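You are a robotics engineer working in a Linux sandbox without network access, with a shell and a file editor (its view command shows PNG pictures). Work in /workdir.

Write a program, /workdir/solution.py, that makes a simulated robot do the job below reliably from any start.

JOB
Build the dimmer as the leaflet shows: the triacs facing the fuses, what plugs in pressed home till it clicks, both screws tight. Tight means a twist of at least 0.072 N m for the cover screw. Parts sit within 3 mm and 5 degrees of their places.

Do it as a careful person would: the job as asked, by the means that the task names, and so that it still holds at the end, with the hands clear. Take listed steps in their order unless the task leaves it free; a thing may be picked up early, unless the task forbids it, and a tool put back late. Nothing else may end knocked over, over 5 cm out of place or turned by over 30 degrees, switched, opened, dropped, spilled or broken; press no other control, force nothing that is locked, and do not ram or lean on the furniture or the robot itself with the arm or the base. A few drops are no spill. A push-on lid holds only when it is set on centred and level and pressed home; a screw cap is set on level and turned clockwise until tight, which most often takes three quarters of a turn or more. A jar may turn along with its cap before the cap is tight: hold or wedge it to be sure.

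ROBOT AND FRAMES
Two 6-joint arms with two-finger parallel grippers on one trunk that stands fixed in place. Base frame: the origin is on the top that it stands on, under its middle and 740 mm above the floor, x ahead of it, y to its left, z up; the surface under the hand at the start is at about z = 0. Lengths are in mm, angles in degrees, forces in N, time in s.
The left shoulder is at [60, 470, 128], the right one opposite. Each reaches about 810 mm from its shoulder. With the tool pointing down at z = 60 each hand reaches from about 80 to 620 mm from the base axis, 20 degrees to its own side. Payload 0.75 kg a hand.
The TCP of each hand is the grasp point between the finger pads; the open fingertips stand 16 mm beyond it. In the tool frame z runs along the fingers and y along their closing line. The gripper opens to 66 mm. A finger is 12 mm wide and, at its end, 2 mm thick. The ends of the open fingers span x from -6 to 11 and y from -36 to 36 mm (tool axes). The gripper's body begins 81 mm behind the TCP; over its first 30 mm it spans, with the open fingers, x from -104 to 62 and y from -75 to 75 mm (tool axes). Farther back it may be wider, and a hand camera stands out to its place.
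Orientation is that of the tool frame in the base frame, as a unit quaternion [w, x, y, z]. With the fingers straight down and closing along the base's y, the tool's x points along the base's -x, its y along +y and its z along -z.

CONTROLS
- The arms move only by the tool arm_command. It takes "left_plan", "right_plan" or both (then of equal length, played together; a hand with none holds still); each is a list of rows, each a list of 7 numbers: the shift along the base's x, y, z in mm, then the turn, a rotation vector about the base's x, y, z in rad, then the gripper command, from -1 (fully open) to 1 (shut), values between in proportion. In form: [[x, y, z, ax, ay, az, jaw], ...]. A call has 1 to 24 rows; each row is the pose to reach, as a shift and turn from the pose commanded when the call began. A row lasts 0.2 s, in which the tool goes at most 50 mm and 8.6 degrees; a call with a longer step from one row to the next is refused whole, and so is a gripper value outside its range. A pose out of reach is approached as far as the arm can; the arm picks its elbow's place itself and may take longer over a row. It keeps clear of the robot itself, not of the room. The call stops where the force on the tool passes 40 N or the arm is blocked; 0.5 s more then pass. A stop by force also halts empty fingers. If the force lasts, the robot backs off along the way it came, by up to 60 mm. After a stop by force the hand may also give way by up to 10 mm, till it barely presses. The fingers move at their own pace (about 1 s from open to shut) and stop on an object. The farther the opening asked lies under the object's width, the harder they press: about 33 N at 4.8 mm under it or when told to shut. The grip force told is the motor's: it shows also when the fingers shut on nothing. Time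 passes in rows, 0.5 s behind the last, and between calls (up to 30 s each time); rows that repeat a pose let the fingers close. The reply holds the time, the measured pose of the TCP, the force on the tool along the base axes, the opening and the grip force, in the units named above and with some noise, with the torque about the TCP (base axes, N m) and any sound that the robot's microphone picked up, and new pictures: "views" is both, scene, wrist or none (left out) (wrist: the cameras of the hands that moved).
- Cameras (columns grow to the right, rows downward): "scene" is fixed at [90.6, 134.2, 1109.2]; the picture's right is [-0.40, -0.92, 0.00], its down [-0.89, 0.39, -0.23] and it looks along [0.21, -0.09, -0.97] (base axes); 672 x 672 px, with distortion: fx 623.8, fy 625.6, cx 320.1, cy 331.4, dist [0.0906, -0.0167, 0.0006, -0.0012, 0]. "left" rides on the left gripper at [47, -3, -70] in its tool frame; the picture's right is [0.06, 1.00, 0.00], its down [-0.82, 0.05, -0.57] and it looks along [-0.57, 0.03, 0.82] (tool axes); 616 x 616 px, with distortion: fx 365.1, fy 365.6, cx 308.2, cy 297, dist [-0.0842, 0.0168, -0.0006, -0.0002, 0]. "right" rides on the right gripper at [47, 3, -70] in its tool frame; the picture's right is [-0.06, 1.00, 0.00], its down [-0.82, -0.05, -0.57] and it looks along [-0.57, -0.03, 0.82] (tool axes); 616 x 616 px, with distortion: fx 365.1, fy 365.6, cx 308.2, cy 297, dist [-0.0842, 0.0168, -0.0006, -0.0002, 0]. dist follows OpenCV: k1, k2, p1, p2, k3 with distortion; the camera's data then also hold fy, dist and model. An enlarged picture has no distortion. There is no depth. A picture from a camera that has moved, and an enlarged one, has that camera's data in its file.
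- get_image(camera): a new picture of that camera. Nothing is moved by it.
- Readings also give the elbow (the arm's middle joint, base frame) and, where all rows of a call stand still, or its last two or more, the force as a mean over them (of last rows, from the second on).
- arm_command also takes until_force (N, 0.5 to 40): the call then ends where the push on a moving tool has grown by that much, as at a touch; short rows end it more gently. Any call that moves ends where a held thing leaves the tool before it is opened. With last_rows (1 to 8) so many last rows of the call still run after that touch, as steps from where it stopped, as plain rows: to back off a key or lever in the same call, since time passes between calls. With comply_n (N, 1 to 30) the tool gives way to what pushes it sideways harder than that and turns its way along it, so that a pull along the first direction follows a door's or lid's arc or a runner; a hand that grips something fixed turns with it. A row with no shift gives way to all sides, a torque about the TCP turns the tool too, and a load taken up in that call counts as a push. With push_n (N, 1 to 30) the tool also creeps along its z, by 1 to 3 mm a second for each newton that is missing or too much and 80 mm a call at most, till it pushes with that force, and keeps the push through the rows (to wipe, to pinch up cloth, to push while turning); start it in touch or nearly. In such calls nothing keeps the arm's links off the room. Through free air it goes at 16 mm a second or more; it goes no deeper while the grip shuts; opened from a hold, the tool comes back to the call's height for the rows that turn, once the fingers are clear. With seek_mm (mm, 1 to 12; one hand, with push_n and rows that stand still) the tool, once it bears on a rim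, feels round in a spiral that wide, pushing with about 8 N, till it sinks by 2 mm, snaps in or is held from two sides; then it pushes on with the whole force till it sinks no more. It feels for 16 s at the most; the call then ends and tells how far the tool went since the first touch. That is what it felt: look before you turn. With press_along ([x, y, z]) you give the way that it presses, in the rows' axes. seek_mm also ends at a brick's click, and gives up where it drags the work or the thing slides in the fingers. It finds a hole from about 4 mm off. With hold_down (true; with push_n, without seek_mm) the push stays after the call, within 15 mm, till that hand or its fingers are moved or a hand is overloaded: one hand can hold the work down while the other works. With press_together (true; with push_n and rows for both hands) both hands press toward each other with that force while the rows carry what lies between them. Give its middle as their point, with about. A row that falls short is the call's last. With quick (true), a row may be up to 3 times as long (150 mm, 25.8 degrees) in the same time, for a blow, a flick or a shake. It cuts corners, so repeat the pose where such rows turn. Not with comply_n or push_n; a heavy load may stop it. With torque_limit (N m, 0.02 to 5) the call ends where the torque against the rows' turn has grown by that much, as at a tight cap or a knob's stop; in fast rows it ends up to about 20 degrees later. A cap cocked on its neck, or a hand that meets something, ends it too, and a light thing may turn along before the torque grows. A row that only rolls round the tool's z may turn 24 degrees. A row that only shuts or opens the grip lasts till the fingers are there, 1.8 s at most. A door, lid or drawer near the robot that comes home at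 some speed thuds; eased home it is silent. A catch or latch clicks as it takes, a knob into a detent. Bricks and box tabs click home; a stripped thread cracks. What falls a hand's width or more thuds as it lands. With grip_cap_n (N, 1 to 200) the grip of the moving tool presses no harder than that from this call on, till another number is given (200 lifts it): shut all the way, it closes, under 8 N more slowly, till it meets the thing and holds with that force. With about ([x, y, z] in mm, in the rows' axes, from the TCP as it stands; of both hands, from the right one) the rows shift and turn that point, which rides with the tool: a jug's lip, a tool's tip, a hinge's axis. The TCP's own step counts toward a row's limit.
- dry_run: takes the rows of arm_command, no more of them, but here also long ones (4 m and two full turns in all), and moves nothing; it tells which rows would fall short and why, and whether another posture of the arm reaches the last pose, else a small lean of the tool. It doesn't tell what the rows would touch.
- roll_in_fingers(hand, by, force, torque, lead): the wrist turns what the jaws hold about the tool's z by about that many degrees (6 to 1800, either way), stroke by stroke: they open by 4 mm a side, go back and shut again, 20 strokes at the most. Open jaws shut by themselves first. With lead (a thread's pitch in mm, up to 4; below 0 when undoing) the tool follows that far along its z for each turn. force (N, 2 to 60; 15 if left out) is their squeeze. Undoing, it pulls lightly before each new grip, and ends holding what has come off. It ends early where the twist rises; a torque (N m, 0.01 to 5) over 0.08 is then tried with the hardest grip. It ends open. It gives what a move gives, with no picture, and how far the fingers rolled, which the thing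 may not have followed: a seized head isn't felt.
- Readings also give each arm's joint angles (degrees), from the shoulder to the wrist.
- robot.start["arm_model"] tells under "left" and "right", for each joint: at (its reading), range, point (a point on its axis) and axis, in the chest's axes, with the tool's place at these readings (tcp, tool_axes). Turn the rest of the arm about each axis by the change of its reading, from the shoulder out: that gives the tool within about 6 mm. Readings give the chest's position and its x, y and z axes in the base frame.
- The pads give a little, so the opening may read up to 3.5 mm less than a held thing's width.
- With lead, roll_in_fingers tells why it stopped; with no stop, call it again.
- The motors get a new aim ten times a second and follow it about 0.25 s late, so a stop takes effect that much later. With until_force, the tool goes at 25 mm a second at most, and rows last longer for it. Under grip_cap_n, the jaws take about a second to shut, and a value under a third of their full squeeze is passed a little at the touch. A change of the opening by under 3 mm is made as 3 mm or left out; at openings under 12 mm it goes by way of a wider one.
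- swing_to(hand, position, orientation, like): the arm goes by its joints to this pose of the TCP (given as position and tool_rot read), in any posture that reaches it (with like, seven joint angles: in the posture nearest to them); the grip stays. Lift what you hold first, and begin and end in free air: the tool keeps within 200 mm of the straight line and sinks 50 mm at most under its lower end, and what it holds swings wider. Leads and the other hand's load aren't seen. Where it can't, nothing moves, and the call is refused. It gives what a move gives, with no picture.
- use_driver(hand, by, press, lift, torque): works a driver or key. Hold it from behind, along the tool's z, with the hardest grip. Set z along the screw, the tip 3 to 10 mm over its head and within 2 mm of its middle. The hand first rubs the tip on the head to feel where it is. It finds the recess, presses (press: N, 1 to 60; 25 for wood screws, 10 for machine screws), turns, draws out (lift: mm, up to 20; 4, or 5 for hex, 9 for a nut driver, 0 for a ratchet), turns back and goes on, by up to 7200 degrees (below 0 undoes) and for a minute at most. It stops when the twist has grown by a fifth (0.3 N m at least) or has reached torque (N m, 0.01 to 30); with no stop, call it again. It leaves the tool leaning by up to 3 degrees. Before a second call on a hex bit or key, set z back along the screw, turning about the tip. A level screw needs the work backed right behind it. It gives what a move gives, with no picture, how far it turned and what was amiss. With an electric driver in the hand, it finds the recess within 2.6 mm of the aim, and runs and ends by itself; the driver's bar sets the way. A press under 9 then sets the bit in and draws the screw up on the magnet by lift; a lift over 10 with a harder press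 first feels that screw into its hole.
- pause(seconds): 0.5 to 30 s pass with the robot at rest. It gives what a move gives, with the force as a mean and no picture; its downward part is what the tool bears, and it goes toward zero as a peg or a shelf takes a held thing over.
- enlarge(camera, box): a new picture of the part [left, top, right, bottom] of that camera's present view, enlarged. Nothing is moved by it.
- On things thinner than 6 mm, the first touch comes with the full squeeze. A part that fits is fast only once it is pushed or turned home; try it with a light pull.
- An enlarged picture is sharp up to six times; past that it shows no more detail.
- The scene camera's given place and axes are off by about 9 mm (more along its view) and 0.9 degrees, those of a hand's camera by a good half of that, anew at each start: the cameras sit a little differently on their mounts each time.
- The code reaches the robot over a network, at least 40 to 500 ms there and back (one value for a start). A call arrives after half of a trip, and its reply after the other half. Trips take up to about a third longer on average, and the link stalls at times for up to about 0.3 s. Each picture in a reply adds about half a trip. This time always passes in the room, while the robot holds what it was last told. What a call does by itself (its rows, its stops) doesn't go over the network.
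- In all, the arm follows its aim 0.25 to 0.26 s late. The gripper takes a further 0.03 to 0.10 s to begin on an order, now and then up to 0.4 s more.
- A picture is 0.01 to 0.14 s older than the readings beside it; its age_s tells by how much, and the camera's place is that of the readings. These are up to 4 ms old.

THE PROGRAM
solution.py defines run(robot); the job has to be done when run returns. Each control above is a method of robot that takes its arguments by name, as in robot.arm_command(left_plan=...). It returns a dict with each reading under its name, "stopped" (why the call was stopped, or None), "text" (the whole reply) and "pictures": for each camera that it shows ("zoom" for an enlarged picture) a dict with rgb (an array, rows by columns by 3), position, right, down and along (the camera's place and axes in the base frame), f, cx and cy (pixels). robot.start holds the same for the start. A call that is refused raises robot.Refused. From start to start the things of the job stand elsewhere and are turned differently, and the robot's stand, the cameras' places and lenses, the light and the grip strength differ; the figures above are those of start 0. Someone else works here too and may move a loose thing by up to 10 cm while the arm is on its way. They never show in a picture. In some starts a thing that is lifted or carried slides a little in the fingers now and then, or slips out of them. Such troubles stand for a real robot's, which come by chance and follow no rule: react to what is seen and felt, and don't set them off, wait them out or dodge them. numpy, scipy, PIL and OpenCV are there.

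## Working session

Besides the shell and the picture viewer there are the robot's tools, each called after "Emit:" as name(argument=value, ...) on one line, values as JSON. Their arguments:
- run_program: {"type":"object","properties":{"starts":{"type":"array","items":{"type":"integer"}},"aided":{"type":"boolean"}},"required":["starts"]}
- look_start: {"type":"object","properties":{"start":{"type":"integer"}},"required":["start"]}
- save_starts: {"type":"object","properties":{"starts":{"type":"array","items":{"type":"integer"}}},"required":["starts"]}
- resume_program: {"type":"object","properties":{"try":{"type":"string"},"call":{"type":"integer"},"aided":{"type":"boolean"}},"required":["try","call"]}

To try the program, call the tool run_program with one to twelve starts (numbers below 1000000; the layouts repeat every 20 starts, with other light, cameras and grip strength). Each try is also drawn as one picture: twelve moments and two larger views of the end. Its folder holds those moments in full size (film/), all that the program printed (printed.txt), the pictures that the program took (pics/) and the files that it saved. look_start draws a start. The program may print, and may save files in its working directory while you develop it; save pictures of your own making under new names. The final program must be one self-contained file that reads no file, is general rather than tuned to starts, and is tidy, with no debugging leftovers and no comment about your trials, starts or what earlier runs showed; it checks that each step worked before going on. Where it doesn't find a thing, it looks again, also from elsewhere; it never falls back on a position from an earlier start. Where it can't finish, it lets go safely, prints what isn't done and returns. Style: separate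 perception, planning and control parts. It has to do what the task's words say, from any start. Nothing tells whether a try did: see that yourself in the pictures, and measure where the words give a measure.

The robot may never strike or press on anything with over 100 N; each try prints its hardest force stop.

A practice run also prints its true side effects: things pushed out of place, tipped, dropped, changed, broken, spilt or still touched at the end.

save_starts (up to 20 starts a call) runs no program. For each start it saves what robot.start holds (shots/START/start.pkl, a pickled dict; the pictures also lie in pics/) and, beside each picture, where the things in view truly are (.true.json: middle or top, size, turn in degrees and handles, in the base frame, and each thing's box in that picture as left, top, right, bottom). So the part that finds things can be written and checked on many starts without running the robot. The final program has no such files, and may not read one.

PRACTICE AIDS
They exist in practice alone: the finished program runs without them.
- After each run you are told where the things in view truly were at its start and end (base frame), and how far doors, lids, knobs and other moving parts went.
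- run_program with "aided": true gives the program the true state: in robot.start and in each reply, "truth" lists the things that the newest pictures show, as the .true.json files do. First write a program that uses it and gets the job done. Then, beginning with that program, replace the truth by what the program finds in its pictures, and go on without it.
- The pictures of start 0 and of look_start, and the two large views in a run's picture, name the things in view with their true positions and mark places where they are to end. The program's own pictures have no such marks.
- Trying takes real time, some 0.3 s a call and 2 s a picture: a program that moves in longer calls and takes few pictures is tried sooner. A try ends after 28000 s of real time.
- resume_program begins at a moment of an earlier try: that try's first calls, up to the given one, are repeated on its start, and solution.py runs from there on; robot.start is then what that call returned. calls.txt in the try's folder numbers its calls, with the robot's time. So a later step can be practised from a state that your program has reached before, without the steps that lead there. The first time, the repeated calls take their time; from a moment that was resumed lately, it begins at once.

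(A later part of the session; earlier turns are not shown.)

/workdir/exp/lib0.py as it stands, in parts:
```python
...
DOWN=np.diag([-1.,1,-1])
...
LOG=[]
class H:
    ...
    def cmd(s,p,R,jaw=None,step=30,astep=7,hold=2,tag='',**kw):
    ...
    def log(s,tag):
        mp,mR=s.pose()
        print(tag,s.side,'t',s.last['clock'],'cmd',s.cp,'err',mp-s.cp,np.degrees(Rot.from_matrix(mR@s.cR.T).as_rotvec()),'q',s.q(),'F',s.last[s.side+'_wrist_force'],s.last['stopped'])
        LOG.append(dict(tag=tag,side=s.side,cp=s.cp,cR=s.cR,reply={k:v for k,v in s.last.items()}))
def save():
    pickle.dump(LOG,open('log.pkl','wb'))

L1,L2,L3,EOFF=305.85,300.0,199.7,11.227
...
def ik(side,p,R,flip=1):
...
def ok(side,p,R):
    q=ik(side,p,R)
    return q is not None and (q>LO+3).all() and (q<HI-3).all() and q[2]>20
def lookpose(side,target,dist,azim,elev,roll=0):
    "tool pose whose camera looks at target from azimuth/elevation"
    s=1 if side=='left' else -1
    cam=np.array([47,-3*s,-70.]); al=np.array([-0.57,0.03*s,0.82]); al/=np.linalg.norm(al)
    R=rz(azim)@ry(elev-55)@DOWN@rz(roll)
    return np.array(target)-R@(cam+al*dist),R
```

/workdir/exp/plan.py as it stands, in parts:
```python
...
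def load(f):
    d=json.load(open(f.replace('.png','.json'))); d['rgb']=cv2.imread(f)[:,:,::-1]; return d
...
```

View /tmp/a.png

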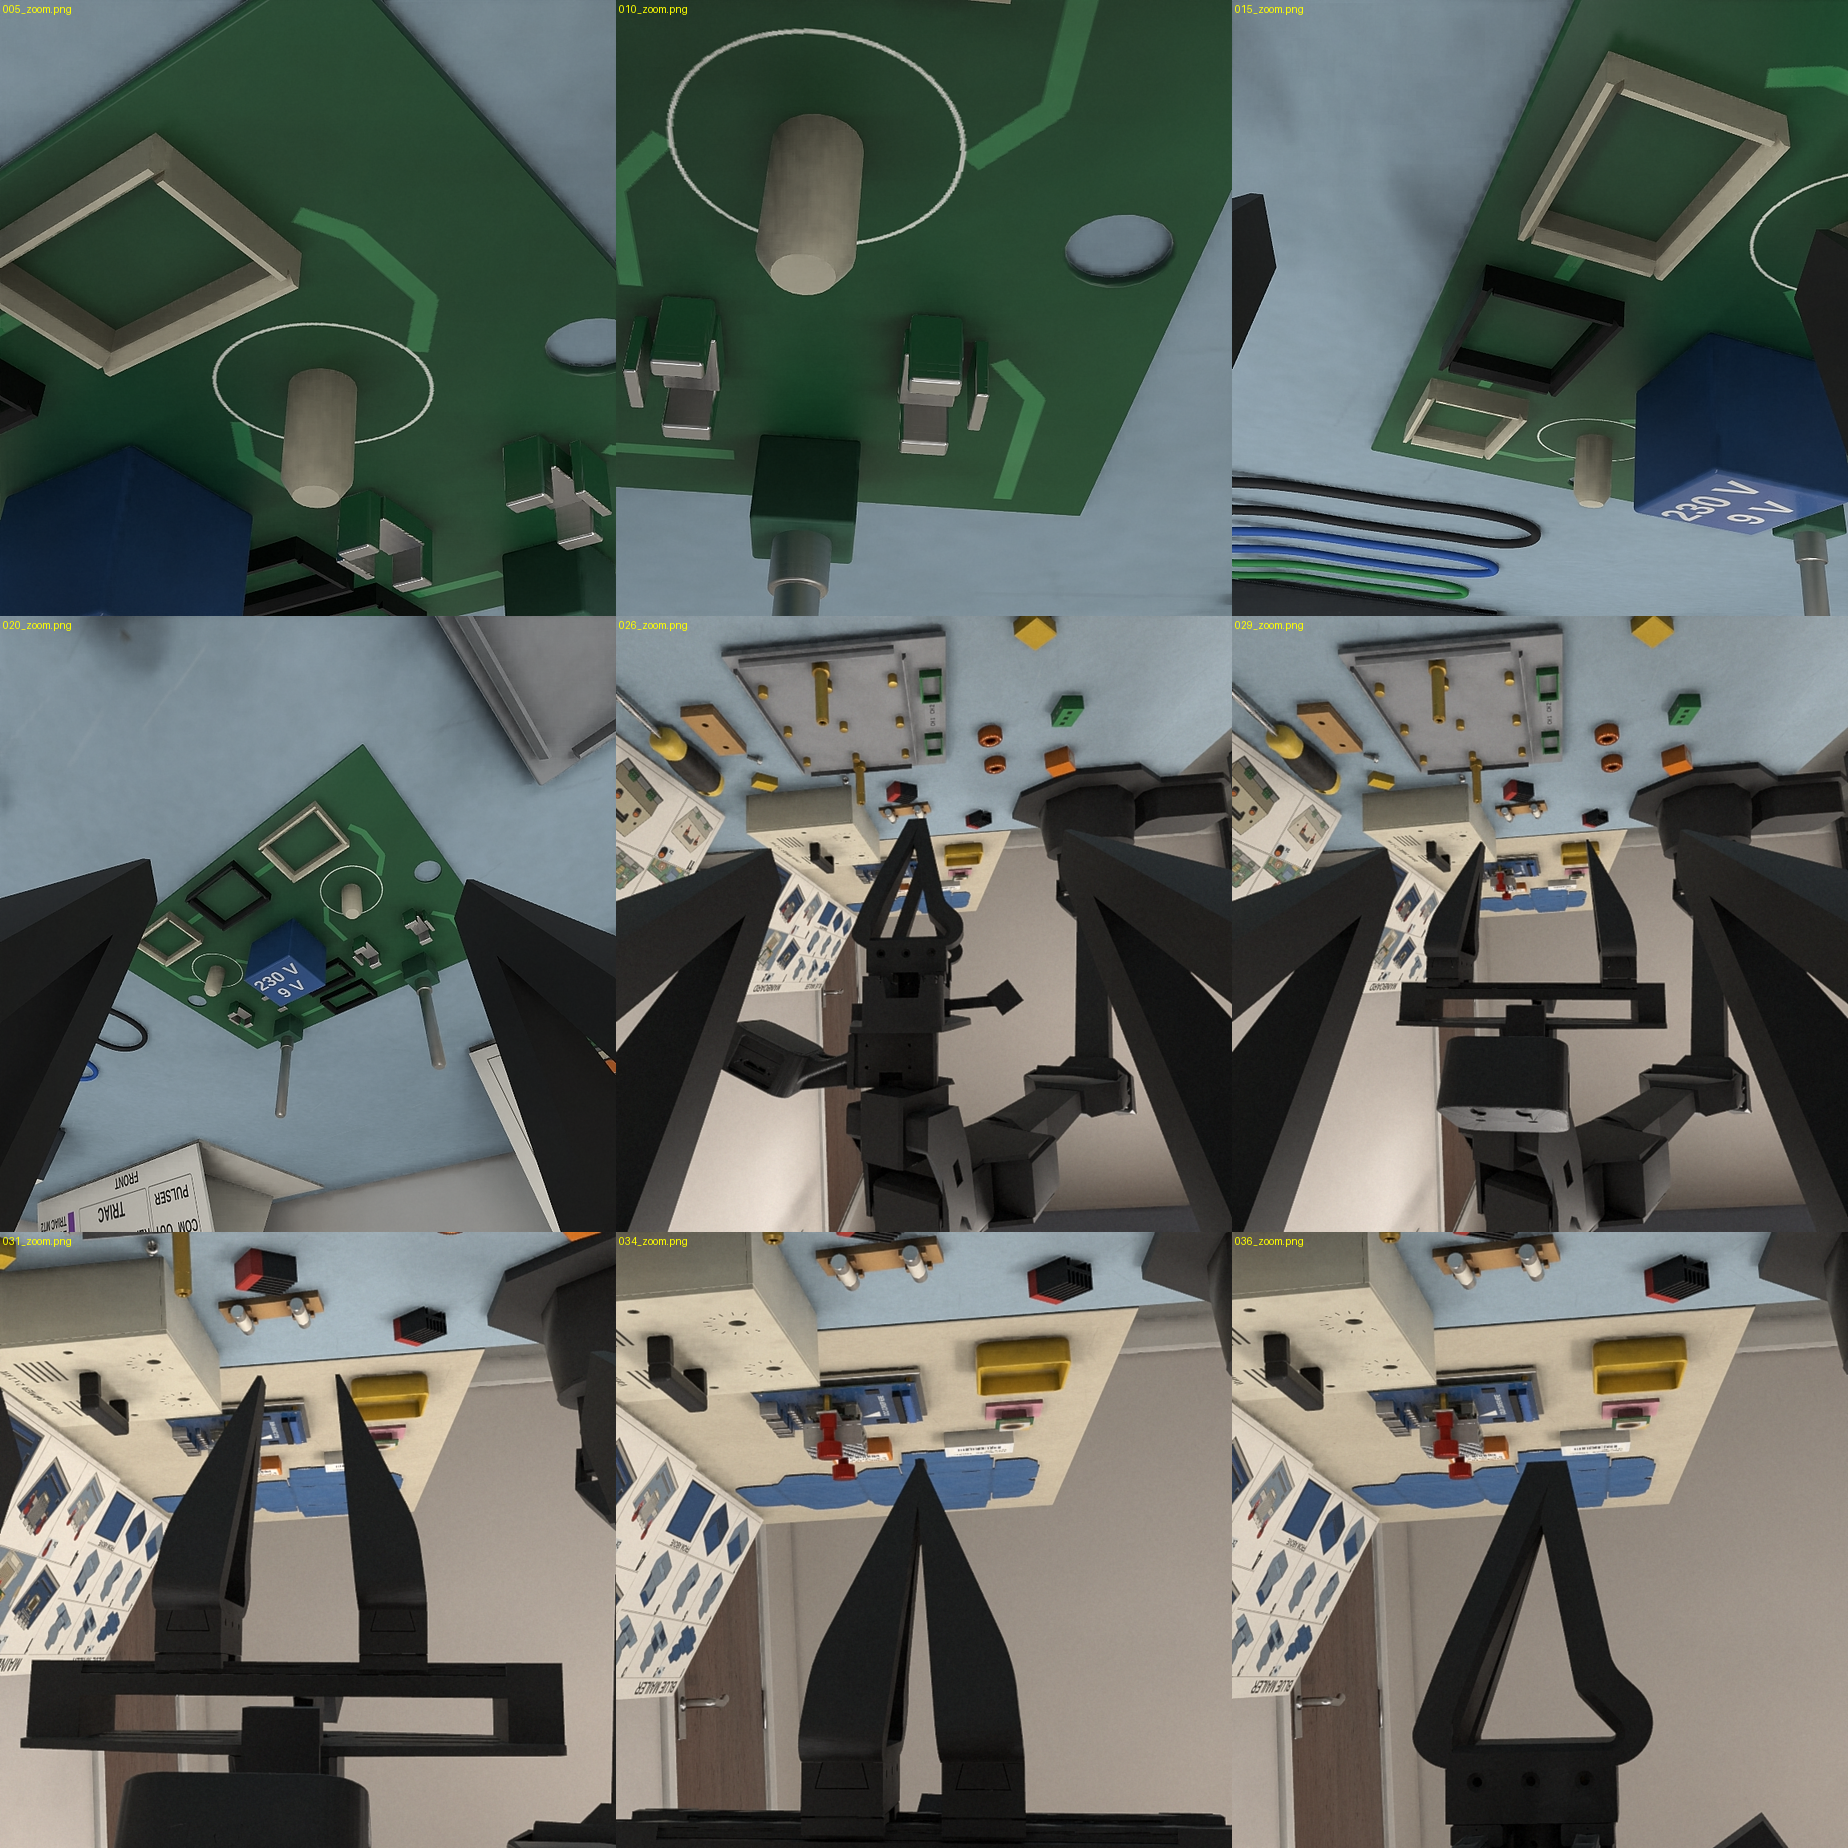

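```bash
cd /workdir; cat > src/a_geometry.py <<'E'
import itertools
import math

import cv2
import numpy as np
from scipy.optimize import least_squares
from scipy.spatial import ConvexHull
from scipy.spatial.transform import Rotation


# ======================================================================================
# Geometry: poses are 4x4 matrices, lengths mm, angles degrees unless named otherwise
# ======================================================================================

UP = np.array([0.0, 0.0, 1.0])


def shift(x=0.0, y=0.0, z=0.0):
    pose = np.eye(4)
    pose[:3, 3] = x, y, z
    return pose


def _turn(i, j, degrees):
    pose = np.eye(4)
    c, s = math.cos(math.radians(degrees)), math.sin(math.radians(degrees))
    pose[i, i], pose[i, j], pose[j, i], pose[j, j] = c, -s, s, c
    return pose


def rot_x(degrees):
    return _turn(1, 2, degrees)


def rot_y(degrees):
    return _turn(2, 0, degrees)


def rot_z(degrees):
    return _turn(0, 1, degrees)


def frame(rotation, position):
    pose = np.eye(4)
    pose[:3, :3], pose[:3, 3] = rotation, position
    return pose


def inverse(pose):
    return frame(pose[:3, :3].T, -pose[:3, :3].T @ pose[:3, 3])


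def apply(pose, points):
    return np.asarray(points, float) @ pose[:3, :3].T + pose[:3, 3]


def from_twist(twist):
    """Pose from a shift (mm) and a rotation vector (rad)."""
    return frame(cv2.Rodrigues(np.array(twist[3:], float))[0], twist[:3])


def to_twist(pose):
    return np.r_[pose[:3, 3], Rotation.from_matrix(pose[:3, :3]).as_rotvec()]


def moved(pose, offset):
    """The pose shifted along the axes of its parent frame."""
    return shift(*offset) @ pose


def turned(pose, rotation, pivot):
    """The pose turned about a point, both given in its parent frame."""
    return shift(*pivot) @ rotation @ shift(*-np.asarray(pivot, float)) @ pose


def blend(a, b, share):
    turn = Rotation.from_matrix(b[:3, :3] @ a[:3, :3].T).as_rotvec()
    return frame(cv2.Rodrigues(turn * share)[0] @ a[:3, :3], a[:3, 3] + share * (b[:3, 3] - a[:3, 3]))


def gap(a, b):
    """Distance and angle between two poses."""
    twist = to_twist(inverse(a) @ b)
    return norm(twist[:3]), math.degrees(norm(twist[3:]))


def norm(vector):
    return float(np.linalg.norm(vector))


def unit(vector):
    return np.asarray(vector, float) / (norm(vector) + 1e-12)


def angle_between(a, b):
    return math.degrees(math.acos(np.clip(unit(a) @ unit(b), -1.0, 1.0)))


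def heading(vector):
    return math.degrees(math.atan2(vector[1], vector[0]))


def wrap(degrees):
    return (degrees + 180.0) % 360.0 - 180.0


def aligning(a, b):
    """The smallest rotation that takes direction a to direction b."""
    axis = unit(np.cross(unit(a), unit(b)))
    return from_twist(np.r_[0, 0, 0, axis * math.radians(angle_between(a, b))])


def spread(mm, degrees):
    """Standard deviations of a pose as a twist; each argument is one number or three."""
    return np.r_[np.ones(3) * mm, np.radians(np.ones(3) * degrees)]

E
cat > src/b_solids.py <<'E'

# ======================================================================================
# Shapes: every thing is a union of coloured convex solids
# ======================================================================================

class Solid:
    """A convex solid with its face planes and edges.

    `fit` says whether its edges are exact enough to measure a pose by; `solid` whether it is an obstacle.
    """

    def __init__(self, points, colour, fit=True, solid=True, crease=35.0):
        self.points = np.asarray(points, float)
        self.colour, self.fit, self.solid = np.array(colour, float), fit, solid
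        hull = ConvexHull(self.points)
        _, first = np.unique(np.round(hull.equations, 5) + 0.0, axis=0, return_index=True)
        self.planes = hull.equations[first]
        self.centre = (self.points.min(0) + self.points.max(0)) / 2
        self.radius = np.linalg.norm(self.points - self.centre, axis=1).max()
        edges = []
        for i, others in enumerate(hull.neighbors):
            for k, j in enumerate(others):
                a, b = hull.equations[i, :3], hull.equations[j, :3]
                if i < j and a @ b < 1 - 1e-7:
                    p, q = self.points[np.delete(hull.simplices[i], k)]
                    edges.append(np.r_[p, q, a, b, a @ b < math.cos(math.radians(crease))])
        self.edges = np.array(edges)

    def placed(self, pose):
        return Solid(apply(pose, self.points), self.colour, self.fit, self.solid)


def slab(levels, colour, x=0.0, y=0.0, **options):
    """A solid of rectangular section; each level is (z, length along x, width along y)."""
    return Solid([(x + i * a / 2, y + j * b / 2, z) for z, a, b in levels for i in (-1, 1) for j in (-1, 1)],
                 colour, **options)


def box(length, width, bottom, top, colour, x=0.0, y=0.0, **options):
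    return slab([(bottom, length, width), (top, length, width)], colour, x, y, **options)


def lathe(levels, colour, x=0.0, y=0.0, sides=24, **options):
    """A solid of revolution about z; each level is (z, radius)."""
    turns = np.arange(sides) * 2 * math.pi / sides
    return Solid([(x + r * math.cos(t), y + r * math.sin(t), z) for z, r in levels for t in turns],
                 colour, **options)


def rod(radius, bottom, top, colour, x=0.0, y=0.0, **options):
    return lathe([(bottom, radius), (top, radius)], colour, x, y, **options)


def stripe(a, b, width, z, colour):
    """A printed line from a to b on a level face."""
    a, b = np.array(a, float), np.array(b, float)
    side = unit([a[1] - b[1], b[0] - a[0]]) * width / 2
    return Solid([(*(p + s * side), z + h) for p in (a, b) for s in (-1, 1) for h in (-0.02, 0.02)],
                 colour, solid=False)


def cast(origin, rays, scene):
    """Depth, colour and owner (index into the scene, -1 for none) of what each unit ray meets first.

    The scene is a list of (solids, pose).
    """
    depth = np.full(len(rays), np.inf)
    colour = np.tile(np.array(TABLE, float), (len(rays), 1))
    owner = np.full(len(rays), -1)
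    for index, (solids, pose) in enumerate(scene):
        start, ways = apply(inverse(pose), origin), rays @ pose[:3, :3]
        for solid in solids:
            to_centre = solid.centre - start
            along = ways @ to_centre
            near = np.flatnonzero(to_centre @ to_centre - along ** 2 < solid.radius ** 2)
            if not len(near):
                continue
            height = solid.planes[:, :3] @ start + solid.planes[:, 3]
            slope = ways[near] @ solid.planes[:, :3].T
            slope[np.abs(slope) < 1e-9] = 1e-9
            reach = -height / slope
            entries = np.where(slope < 0, reach, -np.inf)
            face = entries.argmax(1)
            enter = entries.max(1)
            hit = (enter < np.where(slope > 0, reach, np.inf).min(1)) & (enter > 0) & (enter < depth[near])
            rise = solid.planes[face[hit], :3] @ pose[2, :3]
            depth[near[hit]], owner[near[hit]] = enter[hit], index
            colour[near[hit]] = solid.colour * (0.62 + 0.38 * np.clip(rise, -0.4, 1.0))[:, None]
    return depth, colour, owner

E
cat > src/d_fitting.py <<'E'

# ======================================================================================
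# Perception, part 1: pictures, and the pose of a known shape from its edges
# ======================================================================================

def tone(rgb):
    """Logarithmic colour, in which a step at an edge depends little on exposure and colour cast."""
    return np.log(np.asarray(rgb, np.float32) + 18.0)


class View:
    """A picture with its lens and the best known pose of its camera (x right, y down, z ahead)."""

    def __init__(self, picture, pose=None):
        self.rgb = np.ascontiguousarray(picture["rgb"])
        self.focal = np.array([picture["f"], picture.get("fy", picture["f"])], float)
        self.centre = np.array([picture["cx"], picture["cy"]], float) - 0.5
        self.dist = np.array(picture.get("dist", np.zeros(5)), float)
        axes = np.array([picture["right"], picture["down"], picture["along"]], float).T
        self.told_pose = frame(Rotation.from_matrix(axes).as_matrix(), picture["position"])
        self.pose = self.told_pose if pose is None else pose
        self.size = np.array(self.rgb.shape[1::-1])
        self._tones = {}

    def tones(self, blur):
        if blur not in self._tones:
            self._tones[blur] = cv2.GaussianBlur(tone(self.rgb), (0, 0), blur)
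        return self._tones[blur]

    def project(self, points):
        local = apply(inverse(self.pose), points)
        plane = np.clip(local[..., :2] / np.maximum(local[..., 2:], 1.0), -2.0, 2.0)
        x, y = plane[..., 0], plane[..., 1]
        k1, k2, p1, p2, k3 = self.dist
        r2 = np.minimum(x * x + y * y, 1.6)
        gain = 1 + r2 * (k1 + r2 * (k2 + r2 * k3))
        bent = np.stack([x * gain + 2 * p1 * x * y + p2 * (r2 + 2 * x * x),
                         y * gain + p1 * (r2 + 2 * y * y) + 2 * p2 * x * y], -1)
        return bent * self.focal + self.centre

    def rays(self, pixels):
        plane = (np.asarray(pixels, float).reshape(-1, 1, 2) - self.centre) / self.focal
        if self.dist.any():
            plane = cv2.undistortPoints(plane, np.eye(3), self.dist)
        rays = np.c_[plane[:, 0], np.ones(len(plane))] @ self.pose[:3, :3].T
        return rays / np.linalg.norm(rays, axis=1, keepdims=True)

    def on_level(self, pixels, z):
        """Where the rays through the pixels meet the level plane at height z."""
        rays = self.rays(pixels)
        return self.pose[:3, 3] + rays * ((z - self.pose[2, 3]) / np.minimum(rays[:, 2:], -1e-3))

    def contains(self, pixels, margin=0.0):
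        return ((pixels >= margin) & (pixels <= self.size - 1 - margin)).all(-1)

    def scale(self, point):
        """Pixels per mm at a point."""
        return self.focal[0] / max(apply(inverse(self.pose), point)[2], 10.0)


def sample(image, pixels):
    """Bilinear samples of an image at an array of pixel positions with two leading axes."""
    pixels = pixels.astype(np.float32)
    return cv2.remap(image, pixels[..., 0], pixels[..., 1], cv2.INTER_LINEAR, borderMode=cv2.BORDER_REPLICATE)


class Outline:
    """Points on the visible edges of a shape, each with the colour step that is expected across it."""

    def __init__(self, view, solids, pose, others=(), spacing=6.0, limit=900):
        edges = np.vstack([solid.edges for solid in solids if solid.fit])
        eye = apply(inverse(pose), view.pose[:3, 3])
        sight = eye - (edges[:, :3] + edges[:, 3:6]) / 2
        front_a, front_b = (edges[:, 6:9] * sight).sum(1) > 0, (edges[:, 9:12] * sight).sum(1) > 0
        edges = edges[(front_a != front_b) | (front_a & (edges[:, 12] > 0))]
        ends = view.project(apply(pose, edges[:, :6].reshape(-1, 2, 3)))
        lengths = np.minimum(np.linalg.norm(ends[:, 1] - ends[:, 0], axis=1), 1500.0)
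        totals = np.r_[0.0, np.cumsum(lengths)]
        marks = np.arange(spacing / 2, totals[-1], max(spacing, totals[-1] / (4 * limit)))
        which = np.searchsorted(totals, marks, side="right") - 1
        share = ((marks - totals[which]) / lengths[which])[:, None]
        self.ways = edges[which, 3:6] - edges[which, :3]
        self.points = edges[which, :3] + share * self.ways
        self.ways /= np.linalg.norm(self.ways, axis=1, keepdims=True)
        self.steps = np.zeros_like(self.points)
        self._keep(view.contains(view.project(apply(pose, self.points)), 4))
        if len(self.points):
            self._expect(view, solids, pose, others)
        if len(self.points) > limit:
            self._keep(np.linspace(0, len(self.points) - 1, limit).astype(int))

    def _keep(self, which):
        self.points, self.ways, self.steps = self.points[which], self.ways[which], self.steps[which]

    def _expect(self, view, solids, pose, others):
        pixels, normals = self.seen(view, pose)
        rays = view.rays(np.vstack([pixels - 0.7 * normals, pixels + 0.7 * normals]))
        depth, colour, owner = cast(view.pose[:3, 3], rays, [(solids, pose), *others])
        depth, colour, owner = depth.reshape(2, -1), tone(colour).reshape(2, -1, 3), owner.reshape(2, -1)
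        distance = np.linalg.norm(apply(pose, self.points) - view.pose[:3, 3], axis=1)
        slack = 0.6 + 3.0 * distance / view.focal[0]
        visible = ((owner == 0) & (np.abs(depth - distance) < slack)).any(0) & (depth > distance - 2 * slack).all(0)
        self.steps = colour[1] - colour[0]
        self._keep(visible & (np.linalg.norm(self.steps, axis=1) > 0.2))

    def seen(self, view, pose):
        """Pixel positions of the points and the edges' normals in the picture."""
        pixels = view.project(apply(pose, self.points))
        along = view.project(apply(pose, self.points + 0.1 * self.ways)) - pixels
        along /= np.linalg.norm(along, axis=1, keepdims=True) + 1e-12
        return pixels, along[:, ::-1] * (-1, 1)

    def agreement(self, changes):
        """How far measured colour changes (points along the last axis but one) go the expected way."""
        size = np.linalg.norm(self.steps, axis=1)
        along = (changes * (self.steps / size[:, None])).sum(-1)
        across = np.sqrt(np.maximum((changes ** 2).sum(-1) - along ** 2, 0.0))
        return (along - 0.5 * across) / np.clip(size, 0.4, 1.0)

    def scores(self, view, poses, width):
        """Rates trial poses by the colour steps found within `width` pixels of the edges."""
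        _, normals = self.seen(view, poses[len(poses) // 2])
        pixels = view.project(np.einsum("kij,nj->kni", poses[:, :3, :3], self.points) + poses[:, None, :3, 3])
        image = view.tones(max(0.7, round(0.6 * width, 1)))
        changes = sample(image, pixels + width * normals) - sample(image, pixels - width * normals)
        return np.clip(self.agreement(changes), 0.0, 0.6).mean(1) / 0.6

    def match(self, view, pose, reach):
        """For each point, the offset along its normal to the likeliest edge, and whether there is one."""
        pixels, normals = self.seen(view, pose)
        offsets = np.arange(-reach - 1.5, reach + 1.51, 0.5)
        image, tangents = view.tones(0.7), normals[:, ::-1] * (1, -1)
        line = pixels + offsets[:, None, None] * normals
        profile = sum(sample(image, line + t * tangents) for t in (-1.2, 0.0, 1.2)) / 3
        strength = self.agreement(profile[4:] - profile[:-4])
        offsets, middle = offsets[3:-3], strength[1:-1]
        peaks = (middle >= strength[:-2]) & (middle > strength[2:]) & (middle > 0.09)
        merit = np.where(peaks, np.minimum(middle, 0.7) * np.exp(-0.5 * (offsets[:, None] / (0.7 * reach)) ** 2), 0.0)
        best, column = merit.argmax(0), np.arange(len(pixels))
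        before, at, after = strength[best, column], middle[best, column], strength[best + 2, column]
        fraction = np.clip(0.5 * (after - before) / np.maximum(2 * at - before - after, 1e-6), -0.5, 0.5)
        return pixels, normals, offsets[best] + 0.5 * fraction, merit.max(0) > 0


class Fit:
    """A measured pose: `quality` is the share of edge points found, `information` its inverse covariance."""

    def __init__(self, pose, quality=0.0, count=0, information=None):
        self.pose, self.quality, self.count, self.information = pose, quality, count, information


def fit_edges(view, solids, pose, sigma, others=(), reach=6.0, prior=None):
    """Refines a pose on the picture's edges; sigma is the spread (own axes) about the prior pose."""
    prior = pose if prior is None else prior
    stiffness = np.diag(1 / np.asarray(sigma) ** 2)
    nudges = [from_twist(row) for row in np.diag([0.01] * 3 + [1e-4] * 3)]
    result = Fit(pose)
    for stage in (reach, max(2.5, reach / 2), 2.0):
        outline = Outline(view, solids, pose, others)
        if len(outline.points) < 8:
            return Fit(pose)
        for _ in range(2):
            pixels, normals, offsets, found = outline.match(view, pose, stage)
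            slopes = np.stack([((view.project(apply(pose @ nudge, outline.points)) - pixels) * normals).sum(1)
                               for nudge in nudges], 1) / ([0.01] * 3 + [1e-4] * 3)
            pull = stiffness @ to_twist(inverse(pose) @ prior)
            trust = min(1.0, 60.0 / max(found.sum(), 1)) / 0.6 ** 2
            step = np.zeros(6)
            for width in np.linspace(stage, max(0.6, stage / 4), 6):
                weights = trust * found / (1 + ((offsets - slopes @ step) / width) ** 2) ** 2
                information = slopes.T @ (slopes * weights[:, None])
                step = np.linalg.solve(information + stiffness, slopes.T @ (weights * offsets) + pull)
            pose = pose @ from_twist(step)
            good = found & (np.abs(offsets - slopes @ step) < 1.2)
            result = Fit(pose, good.mean(), int(good.sum()), information)
    return result


def search_edges(view, solids, pose, trials, width, others=()):
    """The best of some trial poses near a pose, judged by the edges that show at that pose."""
    outline = Outline(view, solids, pose, others, limit=300)
    if len(outline.points) < 8:
        return pose, 0.0
    trials = np.array(trials)
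    scores = np.concatenate([outline.scores(view, part, width)
                             for part in np.array_split(trials, 1 + len(trials) // 1500)])
    return trials[scores.argmax()], float(scores.max())


def slides(pose, axes, reach, step):
    """Trial poses on a square grid along two directions."""
    ticks = np.arange(-round(reach / step), round(reach / step) + 1) * step
    return [moved(pose, a * axes[0] + b * axes[1]) for a in ticks for b in ticks]

E
cat > src/c_models.py <<'E'

TABLE = (122, 143, 157)
E
cat > exp/dev.py <<'E'
import sys,json,glob,pickle,os
def _load(names=None):
    src=''.join(open(f).read() for f in sorted(glob.glob('/workdir/src/[a-y]_*.py')))
    exec(compile(src,'/workdir/all_src.py','exec'),globals())
    open('/workdir/all_src.py','w').write(src)
_load()
np.set_printoptions(precision=2,suppress=True,linewidth=170)
def loadpic(f):
    d=json.load(open(f.replace('.png','.json'))); d['rgb']=cv2.imread(f)[:,:,::-1].copy(); return d
def overlay(view,items,others=(),scale=1,gain=1.3,match=True):
    im=cv2.resize(np.clip(view.rgb[:,:,::-1]*gain,0,255).astype(np.uint8),None,fx=scale,fy=scale,interpolation=cv2.INTER_CUBIC)
    for k,(s,p) in enumerate(items):
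        o=Outline(view,s,p,list(others)+[it for j,it in enumerate(items) if j!=k],spacing=4,limit=2500)
        if not len(o.points): continue
        px,n,off,found=o.match(view,p,2.0)
        for u,f,d in zip(px,found,off):
            cv2.circle(im,(int(((u[0]+.5)*scale-.5)*16),int(((u[1]+.5)*scale-.5)*16)),14,(0,255,0) if f and abs(d)<1.2 else (255,0,255),-1,cv2.LINE_AA,4)
    return im
def tile(ims,out,cols=3,size=None):
    s=size or max(i.shape[0] for i in ims)
    ims=[cv2.resize(i,(s,s),interpolation=cv2.INTER_AREA) if i.shape[:2]!=(s,s) else i for i in ims]
    while len(ims)%cols: ims.append(np.zeros_like(ims[0]))
    cv2.imwrite(out,np.vstack([np.hstack(ims[i:i+cols]) for i in range(0,len(ims),cols)]))
def qm(q): return Rotation.from_quat([q[1],q[2],q[3],q[0]]).as_matrix()
def tw(T):
    t=to_twist(T); return np.r_[t[:3],np.degrees(t[3:])]
E
cat > exp/e5.py <<'E'
def run(robot):
    L=H(robot,'left'); L.log=lambda tag:LOG.append(dict(tag=tag,side='left',cp=L.cp,cR=L.cR,reply=L.last))
    rng=np.random.default_rng(1)
    L.cmd([360,250,200],DOWN)
    n=0
    for az in [0,0,-30,-60,-90,-120,-160,-120,-60,0,40,80,110,80,30,0,0,0,-40,-40,-40,-40,-40,-40]:
        for k in range(200):
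            t=np.array([365,205,5])+rng.uniform(-1,1,3)*[40,40,0]
            p,R=lookpose('left',t,rng.uniform(170,280),az,rng.uniform(35,88),rng.uniform(-15,15))
            if ok('left',p,R) and p[2]>110 and abs(ik('left',p,R)[3])<80 and p[0]<450: break
        else: continue
        L.cmd(p,R,tag='v',views='wrist',step=40,astep=8)
    save()
E
cat exp/lib0.py exp/e5.py > solution.py
```

```text
(no output)
```

Emit:
run_program(starts=[0,2,9])

```text
start 0: the program ran to its end; ended at 59 s after 25 calls; force stops 0; side effects: none; picture: runs/007_start0/film.png
truly, at the start (base frame, mm): dimmer board middle [445.0, -14.0, 31.0], turned 86.0 degrees; ring choke middle [222.0, 264.0, 7.0], turned -60.0 degrees; ring choke middle [210.0, 330.0, 7.0], turned -109.0 degrees; dimmer cover middle [462.0, 466.0, 41.0], turned -88.0 degrees; cartridge fuse middle [310.0, 454.0, 11.0], turned -84.0 degrees; triac module middle [217.0, 506.0, 9.0], turned -43.0 degrees; yellow capacitor middle [203.0, 120.0, 6.0], turned 137.0 degrees; terminal block middle [150.0, 230.0, 7.0], turned 82.0 degrees; black knob middle [282.0, -33.0, 9.0], turned 52.0 degrees; cover screw middle [398.0, 347.0, 3.0], turned 127.0 degrees; cartridge fuse middle [354.0, 459.0, 11.0], turned -84.0 degrees; triac module middle [329.0, 383.0, 9.0], turned -122.0 degrees; yellow capacitor middle [495.0, 327.0, 6.0], turned -44.0 degrees; terminal block middle [126.0, 61.0, 7.0], turned -120.0 degrees; black knob middle [299.0, 58.0, 9.0], turned -83.0 degrees; cover screw middle [484.0, 275.0, 3.0], turned 21.0 degrees
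truly, at the end (base frame, mm): dimmer board middle [445.0, -14.0, 31.0], turned 86.0 degrees; ring choke middle [222.0, 264.0, 7.0], turned -60.0 degrees; ring choke middle [210.0, 330.0, 7.0], turned -109.0 degrees; dimmer cover middle [462.0, 466.0, 41.0], turned -88.0 degrees; cartridge fuse middle [310.0, 454.0, 11.0], turned -84.0 degrees; triac module middle [217.0, 506.0, 9.0], turned -43.0 degrees; yellow capacitor middle [203.0, 120.0, 6.0], turned 137.0 degrees; terminal block middle [150.0, 230.0, 7.0], turned 82.0 degrees; black knob middle [282.0, -33.0, 9.0], turned 52.0 degrees; cover screw middle [398.0, 347.0, 3.0], turned 127.0 degrees; cartridge fuse middle [354.0, 459.0, 11.0], turned -84.0 degrees; triac module middle [329.0, 383.0, 9.0], turned -122.0 degrees; yellow capacitor middle [495.0, 327.0, 6.0], turned -44.0 degrees; terminal block middle [126.0, 61.0, 7.0], turned -120.0 degrees; black knob middle [299.0, 58.0, 9.0], turned -83.0 degrees; cover screw middle [484.0, 275.0, 3.0], turned 21.0 degrees

start 2: the program ran to its end; ended at 57 s after 25 calls; force stops 0; side effects: none; picture: runs/007_start2/film.png
truly, at the start (base frame, mm): dimmer board middle [476.0, -68.0, 31.0], turned -104.0 degrees; ring choke middle [373.0, 377.0, 7.0], turned -168.0 degrees; ring choke middle [389.0, 462.0, 7.0], turned 20.0 degrees; dimmer cover middle [495.0, 397.0, 41.0], turned -90.0 degrees; cartridge fuse middle [190.0, 463.0, 11.0], turned -125.0 degrees; triac module middle [157.0, 138.0, 9.0], turned 73.0 degrees; yellow capacitor middle [176.0, 43.0, 6.0], turned -86.0 degrees; terminal block middle [226.0, 154.0, 7.0], turned -49.0 degrees; black knob middle [338.0, -20.0, 9.0], turned 170.0 degrees; cover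 screw middle [301.0, -10.0, 3.0], turned 30.0 degrees; cartridge fuse middle [226.0, 438.0, 11.0], turned -125.0 degrees; triac module middle [240.0, 26.0, 9.0], turned -113.0 degrees; yellow capacitor middle [196.0, 221.0, 6.0], turned 4.0 degrees; terminal block middle [224.0, 94.0, 7.0], turned 31.0 degrees; black knob middle [151.0, -96.0, 9.0], turned 164.0 degrees; cover screw middle [369.0, 303.0, 3.0], turned -147.0 degrees
truly, at the end (base frame, mm): dimmer board middle [476.0, -68.0, 31.0], turned -104.0 degrees; ring choke middle [373.0, 377.0, 7.0], turned -168.0 degrees; ring choke middle [389.0, 462.0, 7.0], turned 20.0 degrees; dimmer cover middle [495.0, 397.0, 41.0], turned -90.0 degrees; triac module middle [157.0, 138.0, 9.0], turned 73.0 degrees; yellow capacitor middle [176.0, 43.0, 6.0], turned -86.0 degrees; terminal block middle [226.0, 154.0, 7.0], turned -49.0 degrees; black knob middle [338.0, -20.0, 9.0], turned 170.0 degrees; cover screw middle [301.0, -10.0, 3.0], turned 30.0 degrees; cartridge fuse middle [226.0, 438.0, 11.0], turned -125.0 degrees; triac module middle [240.0, 26.0, 9.0], turned -113.0 degrees; yellow capacitor middle [196.0, 221.0, 6.0], turned 4.0 degrees; terminal block middle [224.0, 94.0, 7.0], turned 31.0 degrees; black knob middle [151.0, -96.0, 9.0], turned 164.0 degrees; cover screw middle [369.0, 303.0, 3.0], turned -147.0 degrees; orange relay middle [226.0, 321.0, 10.0], turned 67.0 degrees

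start 9: the program ran to its end; ended at 51 s after 25 calls; force stops 1, the hardest at 40 N; side effects: none; picture: runs/007_start9/film.png
truly, at the start (base frame, mm): dimmer board middle [465.0, -19.0, 31.0], turned -70.0 degrees; ring choke middle [202.0, 412.0, 7.0], turned 0.0 degrees; ring choke middle [199.0, 180.0, 7.0], turned -111.0 degrees; dimmer cover middle [487.0, 443.0, 41.0], turned -93.0 degrees; cartridge fuse middle [182.0, 503.0, 11.0], turned -70.0 degrees; triac module middle [169.0, 247.0, 9.0], turned 111.0 degrees; yellow capacitor middle [480.0, 145.0, 6.0], turned -84.0 degrees; terminal block middle [321.0, 42.0, 7.0], turned -45.0 degrees; black knob middle [154.0, 66.0, 9.0], turned 138.0 degrees; cover screw middle [251.0, 387.0, 3.0], turned 180.0 degrees; cartridge fuse middle [224.0, 518.0, 11.0], turned -70.0 degrees; triac module middle [353.0, 499.0, 9.0], turned -154.0 degrees; yellow capacitor middle [217.0, 81.0, 6.0], turned 134.0 degrees; terminal block middle [138.0, -25.0, 7.0], turned 139.0 degrees; black knob middle [228.0, -36.0, 9.0], turned -50.0 degrees; cover screw middle [504.0, 303.0, 3.0], turned 36.0 degrees
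truly, at the end (base frame, mm): dimmer board middle [465.0, -19.0, 31.0], turned -70.0 degrees; ring choke middle [202.0, 412.0, 7.0], turned 0.0 degrees; ring choke middle [199.0, 180.0, 7.0], turned -111.0 degrees; dimmer cover middle [487.0, 443.0, 41.0], turned -93.0 degrees; triac module middle [169.0, 247.0, 9.0], turned 111.0 degrees; yellow capacitor middle [480.0, 145.0, 6.0], turned -84.0 degrees; terminal block middle [321.0, 42.0, 7.0], turned -45.0 degrees; black knob middle [154.0, 66.0, 9.0], turned 138.0 degrees; cover screw middle [251.0, 387.0, 3.0], turned 180.0 degrees; cartridge fuse middle [224.0, 518.0, 11.0], turned -70.0 degrees; triac module middle [353.0, 499.0, 9.0], turned -154.0 degrees; yellow capacitor middle [217.0, 81.0, 6.0], turned 134.0 degrees; terminal block middle [138.0, -25.0, 7.0], turned 139.0 degrees; black knob middle [228.0, -36.0, 9.0], turned -50.0 degrees; cover screw middle [504.0, 303.0, 3.0], turned 36.0 degrees; orange relay middle [291.0, 434.0, 10.0], turned 75.0 degrees
```

```bash
cd /workdir; ls -la --time-style=full-iso runs/*/log.pkl | tail -3
```

```text
-rw-r--r-- 1 agent agent 27386416 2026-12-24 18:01:46.466872611 +0000 runs/007_start0/log.pkl
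-rw-r--r-- 1 agent agent 27386470 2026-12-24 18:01:44.254872530 +0000 runs/007_start2/log.pkl
-rw-r--r-- 1 agent agent 27388068 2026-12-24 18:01:40.314872386 +0000 runs/007_start9/log.pkl
```

```bash
cd /workdir; cat > exp/bundle.py <<'E'
import sys; sys.path.insert(0,'/workdir/exp')
from dev import *
def bundle(build,P,free,views,poses,others=None,iters=4,reach=4,prior=None,verbose=True):
    """joint fit of params and per-view poses; build(P)->solids with constant topology"""
    P=dict(P); poses=list(poses)
    for it in range(iters):
        S=build(P); A=np.zeros((len(free),)*2); b=np.zeros(len(free)); qs=[]
        Sd=[build({**P,k:P[k]+0.02}) for k in free]
        allv=np.vstack([s.points for s in S]); dv=[np.vstack([s.points for s in S2])-allv for S2 in Sd]
        E=np.vstack([s.edges for s in S if s.fit]); 
        own=np.concatenate([[i]*len(s.edges) for i,s in enumerate(S) if s.fit]); off0=np.r_[0,np.cumsum([len(s.points) for s in S])]
        i0=np.array([off0[o]+np.linalg.norm(S[o].points-e[:3],axis=1).argmin() for e,o in zip(E,own)])
        i1=np.array([off0[o]+np.linalg.norm(S[o].points-e[3:6],axis=1).argmin() for e,o in zip(E,own)])
        for k,v in enumerate(views):
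            ot=others[k] if others else ()
            sig=prior if prior is not None else spread(20,10)
            f=fit_edges(v,S,poses[k],sig,ot,reach=reach); poses[k]=f.pose; qs.append(f.quality)
            o=Outline(v,S,f.pose,ot,limit=1500)
            if len(o.points)<20: continue
            px,n,off,found=o.match(v,f.pose,reach)
            d=E[:,3:6]-E[:,:3]; L2=(d*d).sum(1)
            t=np.clip(((o.points[:,None]-E[None,:,:3])*d).sum(-1)/L2,0,1)
            dist=np.linalg.norm(E[None,:,:3]+t[...,None]*d-o.points[:,None],axis=-1); e=dist.argmin(1); t=t[np.arange(len(e)),e][:,None]
            J=np.stack([((v.project(apply(f.pose,o.points+D[i0[e]]*(1-t)+D[i1[e]]*t))-px)*n).sum(1)/0.02 for D in dv],1)
            hs=[0.01]*3+[1e-4]*3
            K=np.stack([((v.project(apply(f.pose@from_twist(r),o.points))-px)*n).sum(1) for r in np.diag(hs)],1)/hs
            w=found/(1+(off/(reach*(0.6 if it<iters/2 else 0.25)))**2)**2
            KK=K.T@(K*w[:,None])+np.diag(1/sig**2); JK=J.T@(K*w[:,None])
            A+=J.T@(J*w[:,None])-JK@np.linalg.solve(KK,JK.T); b+=J.T@(w*off)-JK@np.linalg.solve(KK,K.T@(w*off))
        dp=np.linalg.solve(A+np.eye(len(free))*2,b)
        for k,x in zip(free,dp): P[k]+=x
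    if verbose: print('q',np.array(qs)); print({k:(round(P[k],2),round(float(s),2)) for k,s in zip(free,np.sqrt(np.diag(np.linalg.inv(A+np.eye(len(free))*1e-3)))*3)})
    return P,poses
def socket(x,y,a,b,z,h,t,c,col):
    out=[]
    for s in (-1,1):
        prof=[(0,0),(t,0),(t,h),(t-0.3,h),(0,h-c)]
        out.append(Solid([(x+e*(a/2+t),y+s*(b/2+u),z+w) for u,w in prof for e in(-1,1)],col))
        out.append(Solid([(x+s*(a/2+u),y+e*(b/2+t),z+w) for u,w in prof for e in(-1,1)],col))
    return out
def finger(F,opening):
    out=[]
    for s in (-1,1):
        pts=[]
        for d in (0,55):
            for x in (F['x0']-F['xa']*d/55,F['x1']+F['xb']*d/55):
                for y in (F['y0']+F['ya']*d/55,F['y1']+F['yb']*d/55): pts.append((x,s*(opening/2+y),F['z']-d))
        out.append(Solid(pts,(38,38,38)))
    return out
F0=dict(x0=-2.6,x1=9.4,xa=19,xb=14,y0=0,y1=2,ya=4.4,yb=22,z=16)
def toolpose(r,side): return frame(qm(r[side+'_tool_rot']),r[side+'_position'])
E
cat > /tmp/f.py <<'E'
import sys; sys.path.insert(0,'/workdir/exp')
from bundle import *
views=[];poses=[]
for s in range(20):
    d=pickle.load(open(f'shots/{s}/start.pkl','rb'))
    for sd in('left','right'):
        v=View(d['pictures'][sd]); views.append(v); poses.append(toolpose(d,sd))
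        if s<2: print(inverse(poses[-1])@v.pose)
np.set_printoptions(precision=4)
print(inverse(poses[0])@views[0].pose)
tile([overlay(v,[(finger(F0,66),p)],gain=2) for v,p in list(zip(views,poses))[:6]],'/tmp/a.png')
E
python3 /tmp/f.py
```

```text
[[  0.06  -0.82  -0.57  48.04]
 [  1.     0.05   0.04  -2.96]
 [ -0.    -0.58   0.82 -69.83]
 [  0.     0.     0.     1.  ]]
[[ -0.06  -0.82  -0.57  48.08]
 [  1.    -0.05  -0.03   2.63]
 [ -0.    -0.58   0.82 -70.43]
 [  0.     0.     0.     1.  ]]
[[  0.06  -0.82  -0.57  47.85]
 [  1.     0.05   0.04  -3.34]
 [ -0.    -0.58   0.82 -69.75]
 [  0.     0.     0.     1.  ]]
[[ -0.06  -0.82  -0.58  48.25]
 [  1.    -0.05  -0.04   2.7 ]
 [  0.    -0.58   0.82 -70.26]
 [  0.     0.     0.     1.  ]]
[[  0.0606  -0.8162  -0.5746  48.0355]
 [  0.9982   0.049    0.0357  -2.955 ]
 [ -0.0009  -0.5757   0.8177 -69.8345]
 [  0.       0.       0.       1.    ]]
```

View /tmp/a.png

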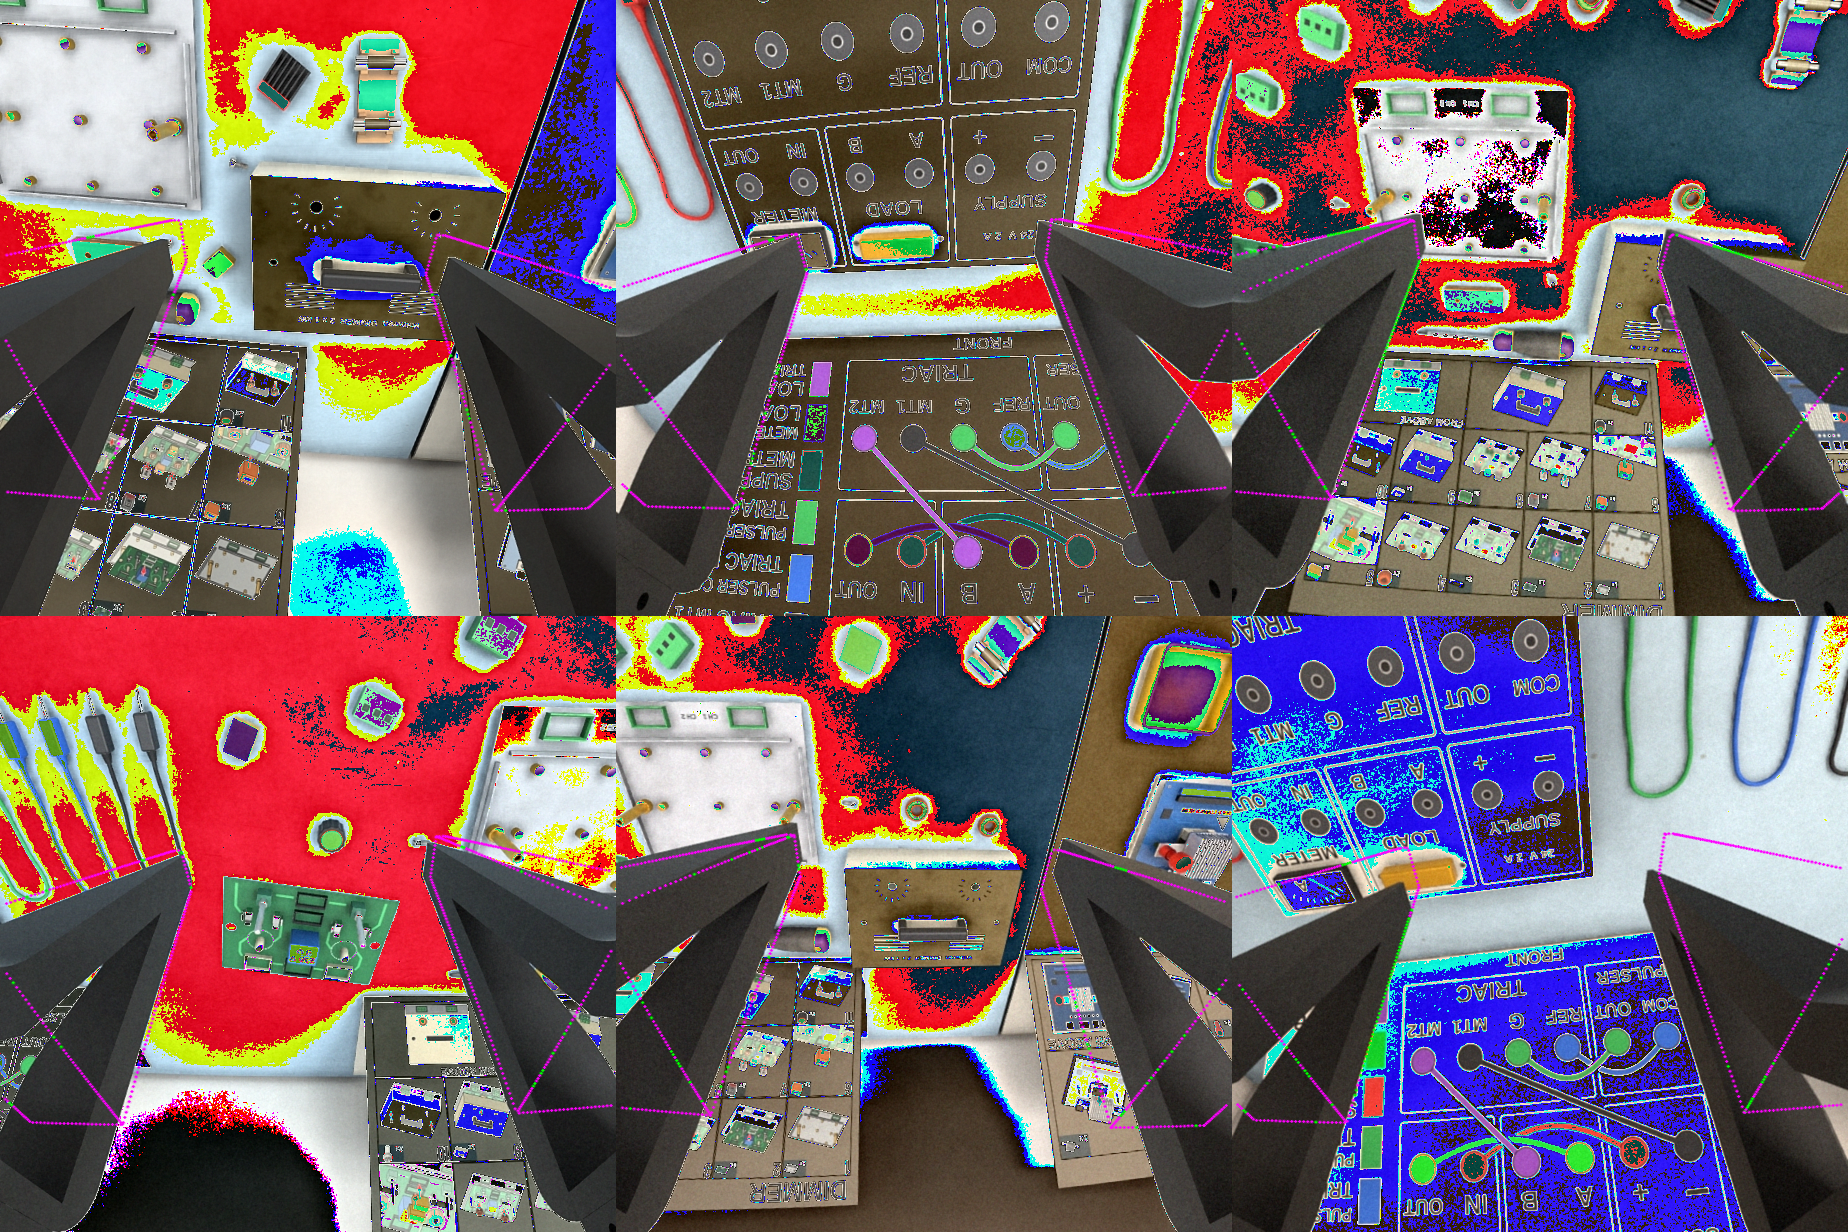

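```bash
cd /workdir; sed -i 's/view.rgb\[:,:,::-1\]\*gain/view.rgb[:,:,::-1]*float(gain)/' exp/dev.py; python3 - <<'E'
import re
s=open('/workdir/exp/bundle.py').read()
s=s.replace("""        out.append(Solid(pts,(38,38,38)))
""","""        out.append(Solid(pts,(38,38,38)))
        out.append(Solid([(x,s*(opening/2+y),z) for z in (-34,-81) for x in (-24,27) for y in (3,26)],(38,38,38),fit=False))
""").replace("for d in (0,55)","for d in (0,52)")
open('/workdir/exp/bundle.py','w').write(s)
E
cat > /tmp/f.py <<'E'
from bundle import *
views=[];poses=[];P0=[]
S=finger(F0,66)
for s in range(20):
    d=pickle.load(open(f'shots/{s}/start.pkl','rb'))
    for sd in('left','right'):
        v=View(d['pictures'][sd]); p=toolpose(d,sd); v.pose=inverse(p)@v.pose
        tr=[shift(*t) for t in itertools.product(np.arange(-12,12.1,1.5),repeat=3)]
        p,sc=search_edges(v,S,np.eye(4),tr,5)
        views.append(v); poses.append(p)
P=F0
for k in range(3):
    P,poses=bundle(lambda P:finger(P,66),P,['x1','xa','xb','y1','ya','yb'],views,poses,reach=8 if k==0 else 4,prior=spread(4,0.5),iters=3)
    T=np.array([tw(p) for p in poses]); print(T.mean(0),T.std(0))
    poses=[shift(*p[:3,3]) for p in poses]
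poses=[fit_edges(v,finger(P,66),p,spread(4,0.5)).pose for v,p in zip(views,poses)]
print(np.array([tw(p) for p in poses])[:12])
tile([overlay(v,[(finger(P,66),p)],gain=2) for v,p in list(zip(views,poses))[:6]],'/tmp/a.png')
E
export PYTHONPATH=/workdir/exp; time python3 /tmp/f.py
```

```text
Traceback (most recent call last):
  File "/tmp/f.py", line 1, in <module>
    from bundle import *
  File "/workdir/exp/bundle.py", line 2, in <module>
    from dev import *
  File "/workdir/exp/dev.py", line 6, in <module>
    _load()
    ~~~~~^^
  File "/workdir/exp/dev.py", line 4, in _load
    exec(compile(src,'/workdir/all_src.py','exec'),globals())
    ~~~~^^^^^^^^^^^^^^^^^^^^^^^^^^^^^^^^^^^^^^^^^^^^^^^^^^^^^
  File "/workdir/all_src.py", line 4, in <module>
    import cv2
ModuleNotFoundError: No module named 'cv2'

real	0m0.066s
user	0m0.060s
sys	0m0.004s
```

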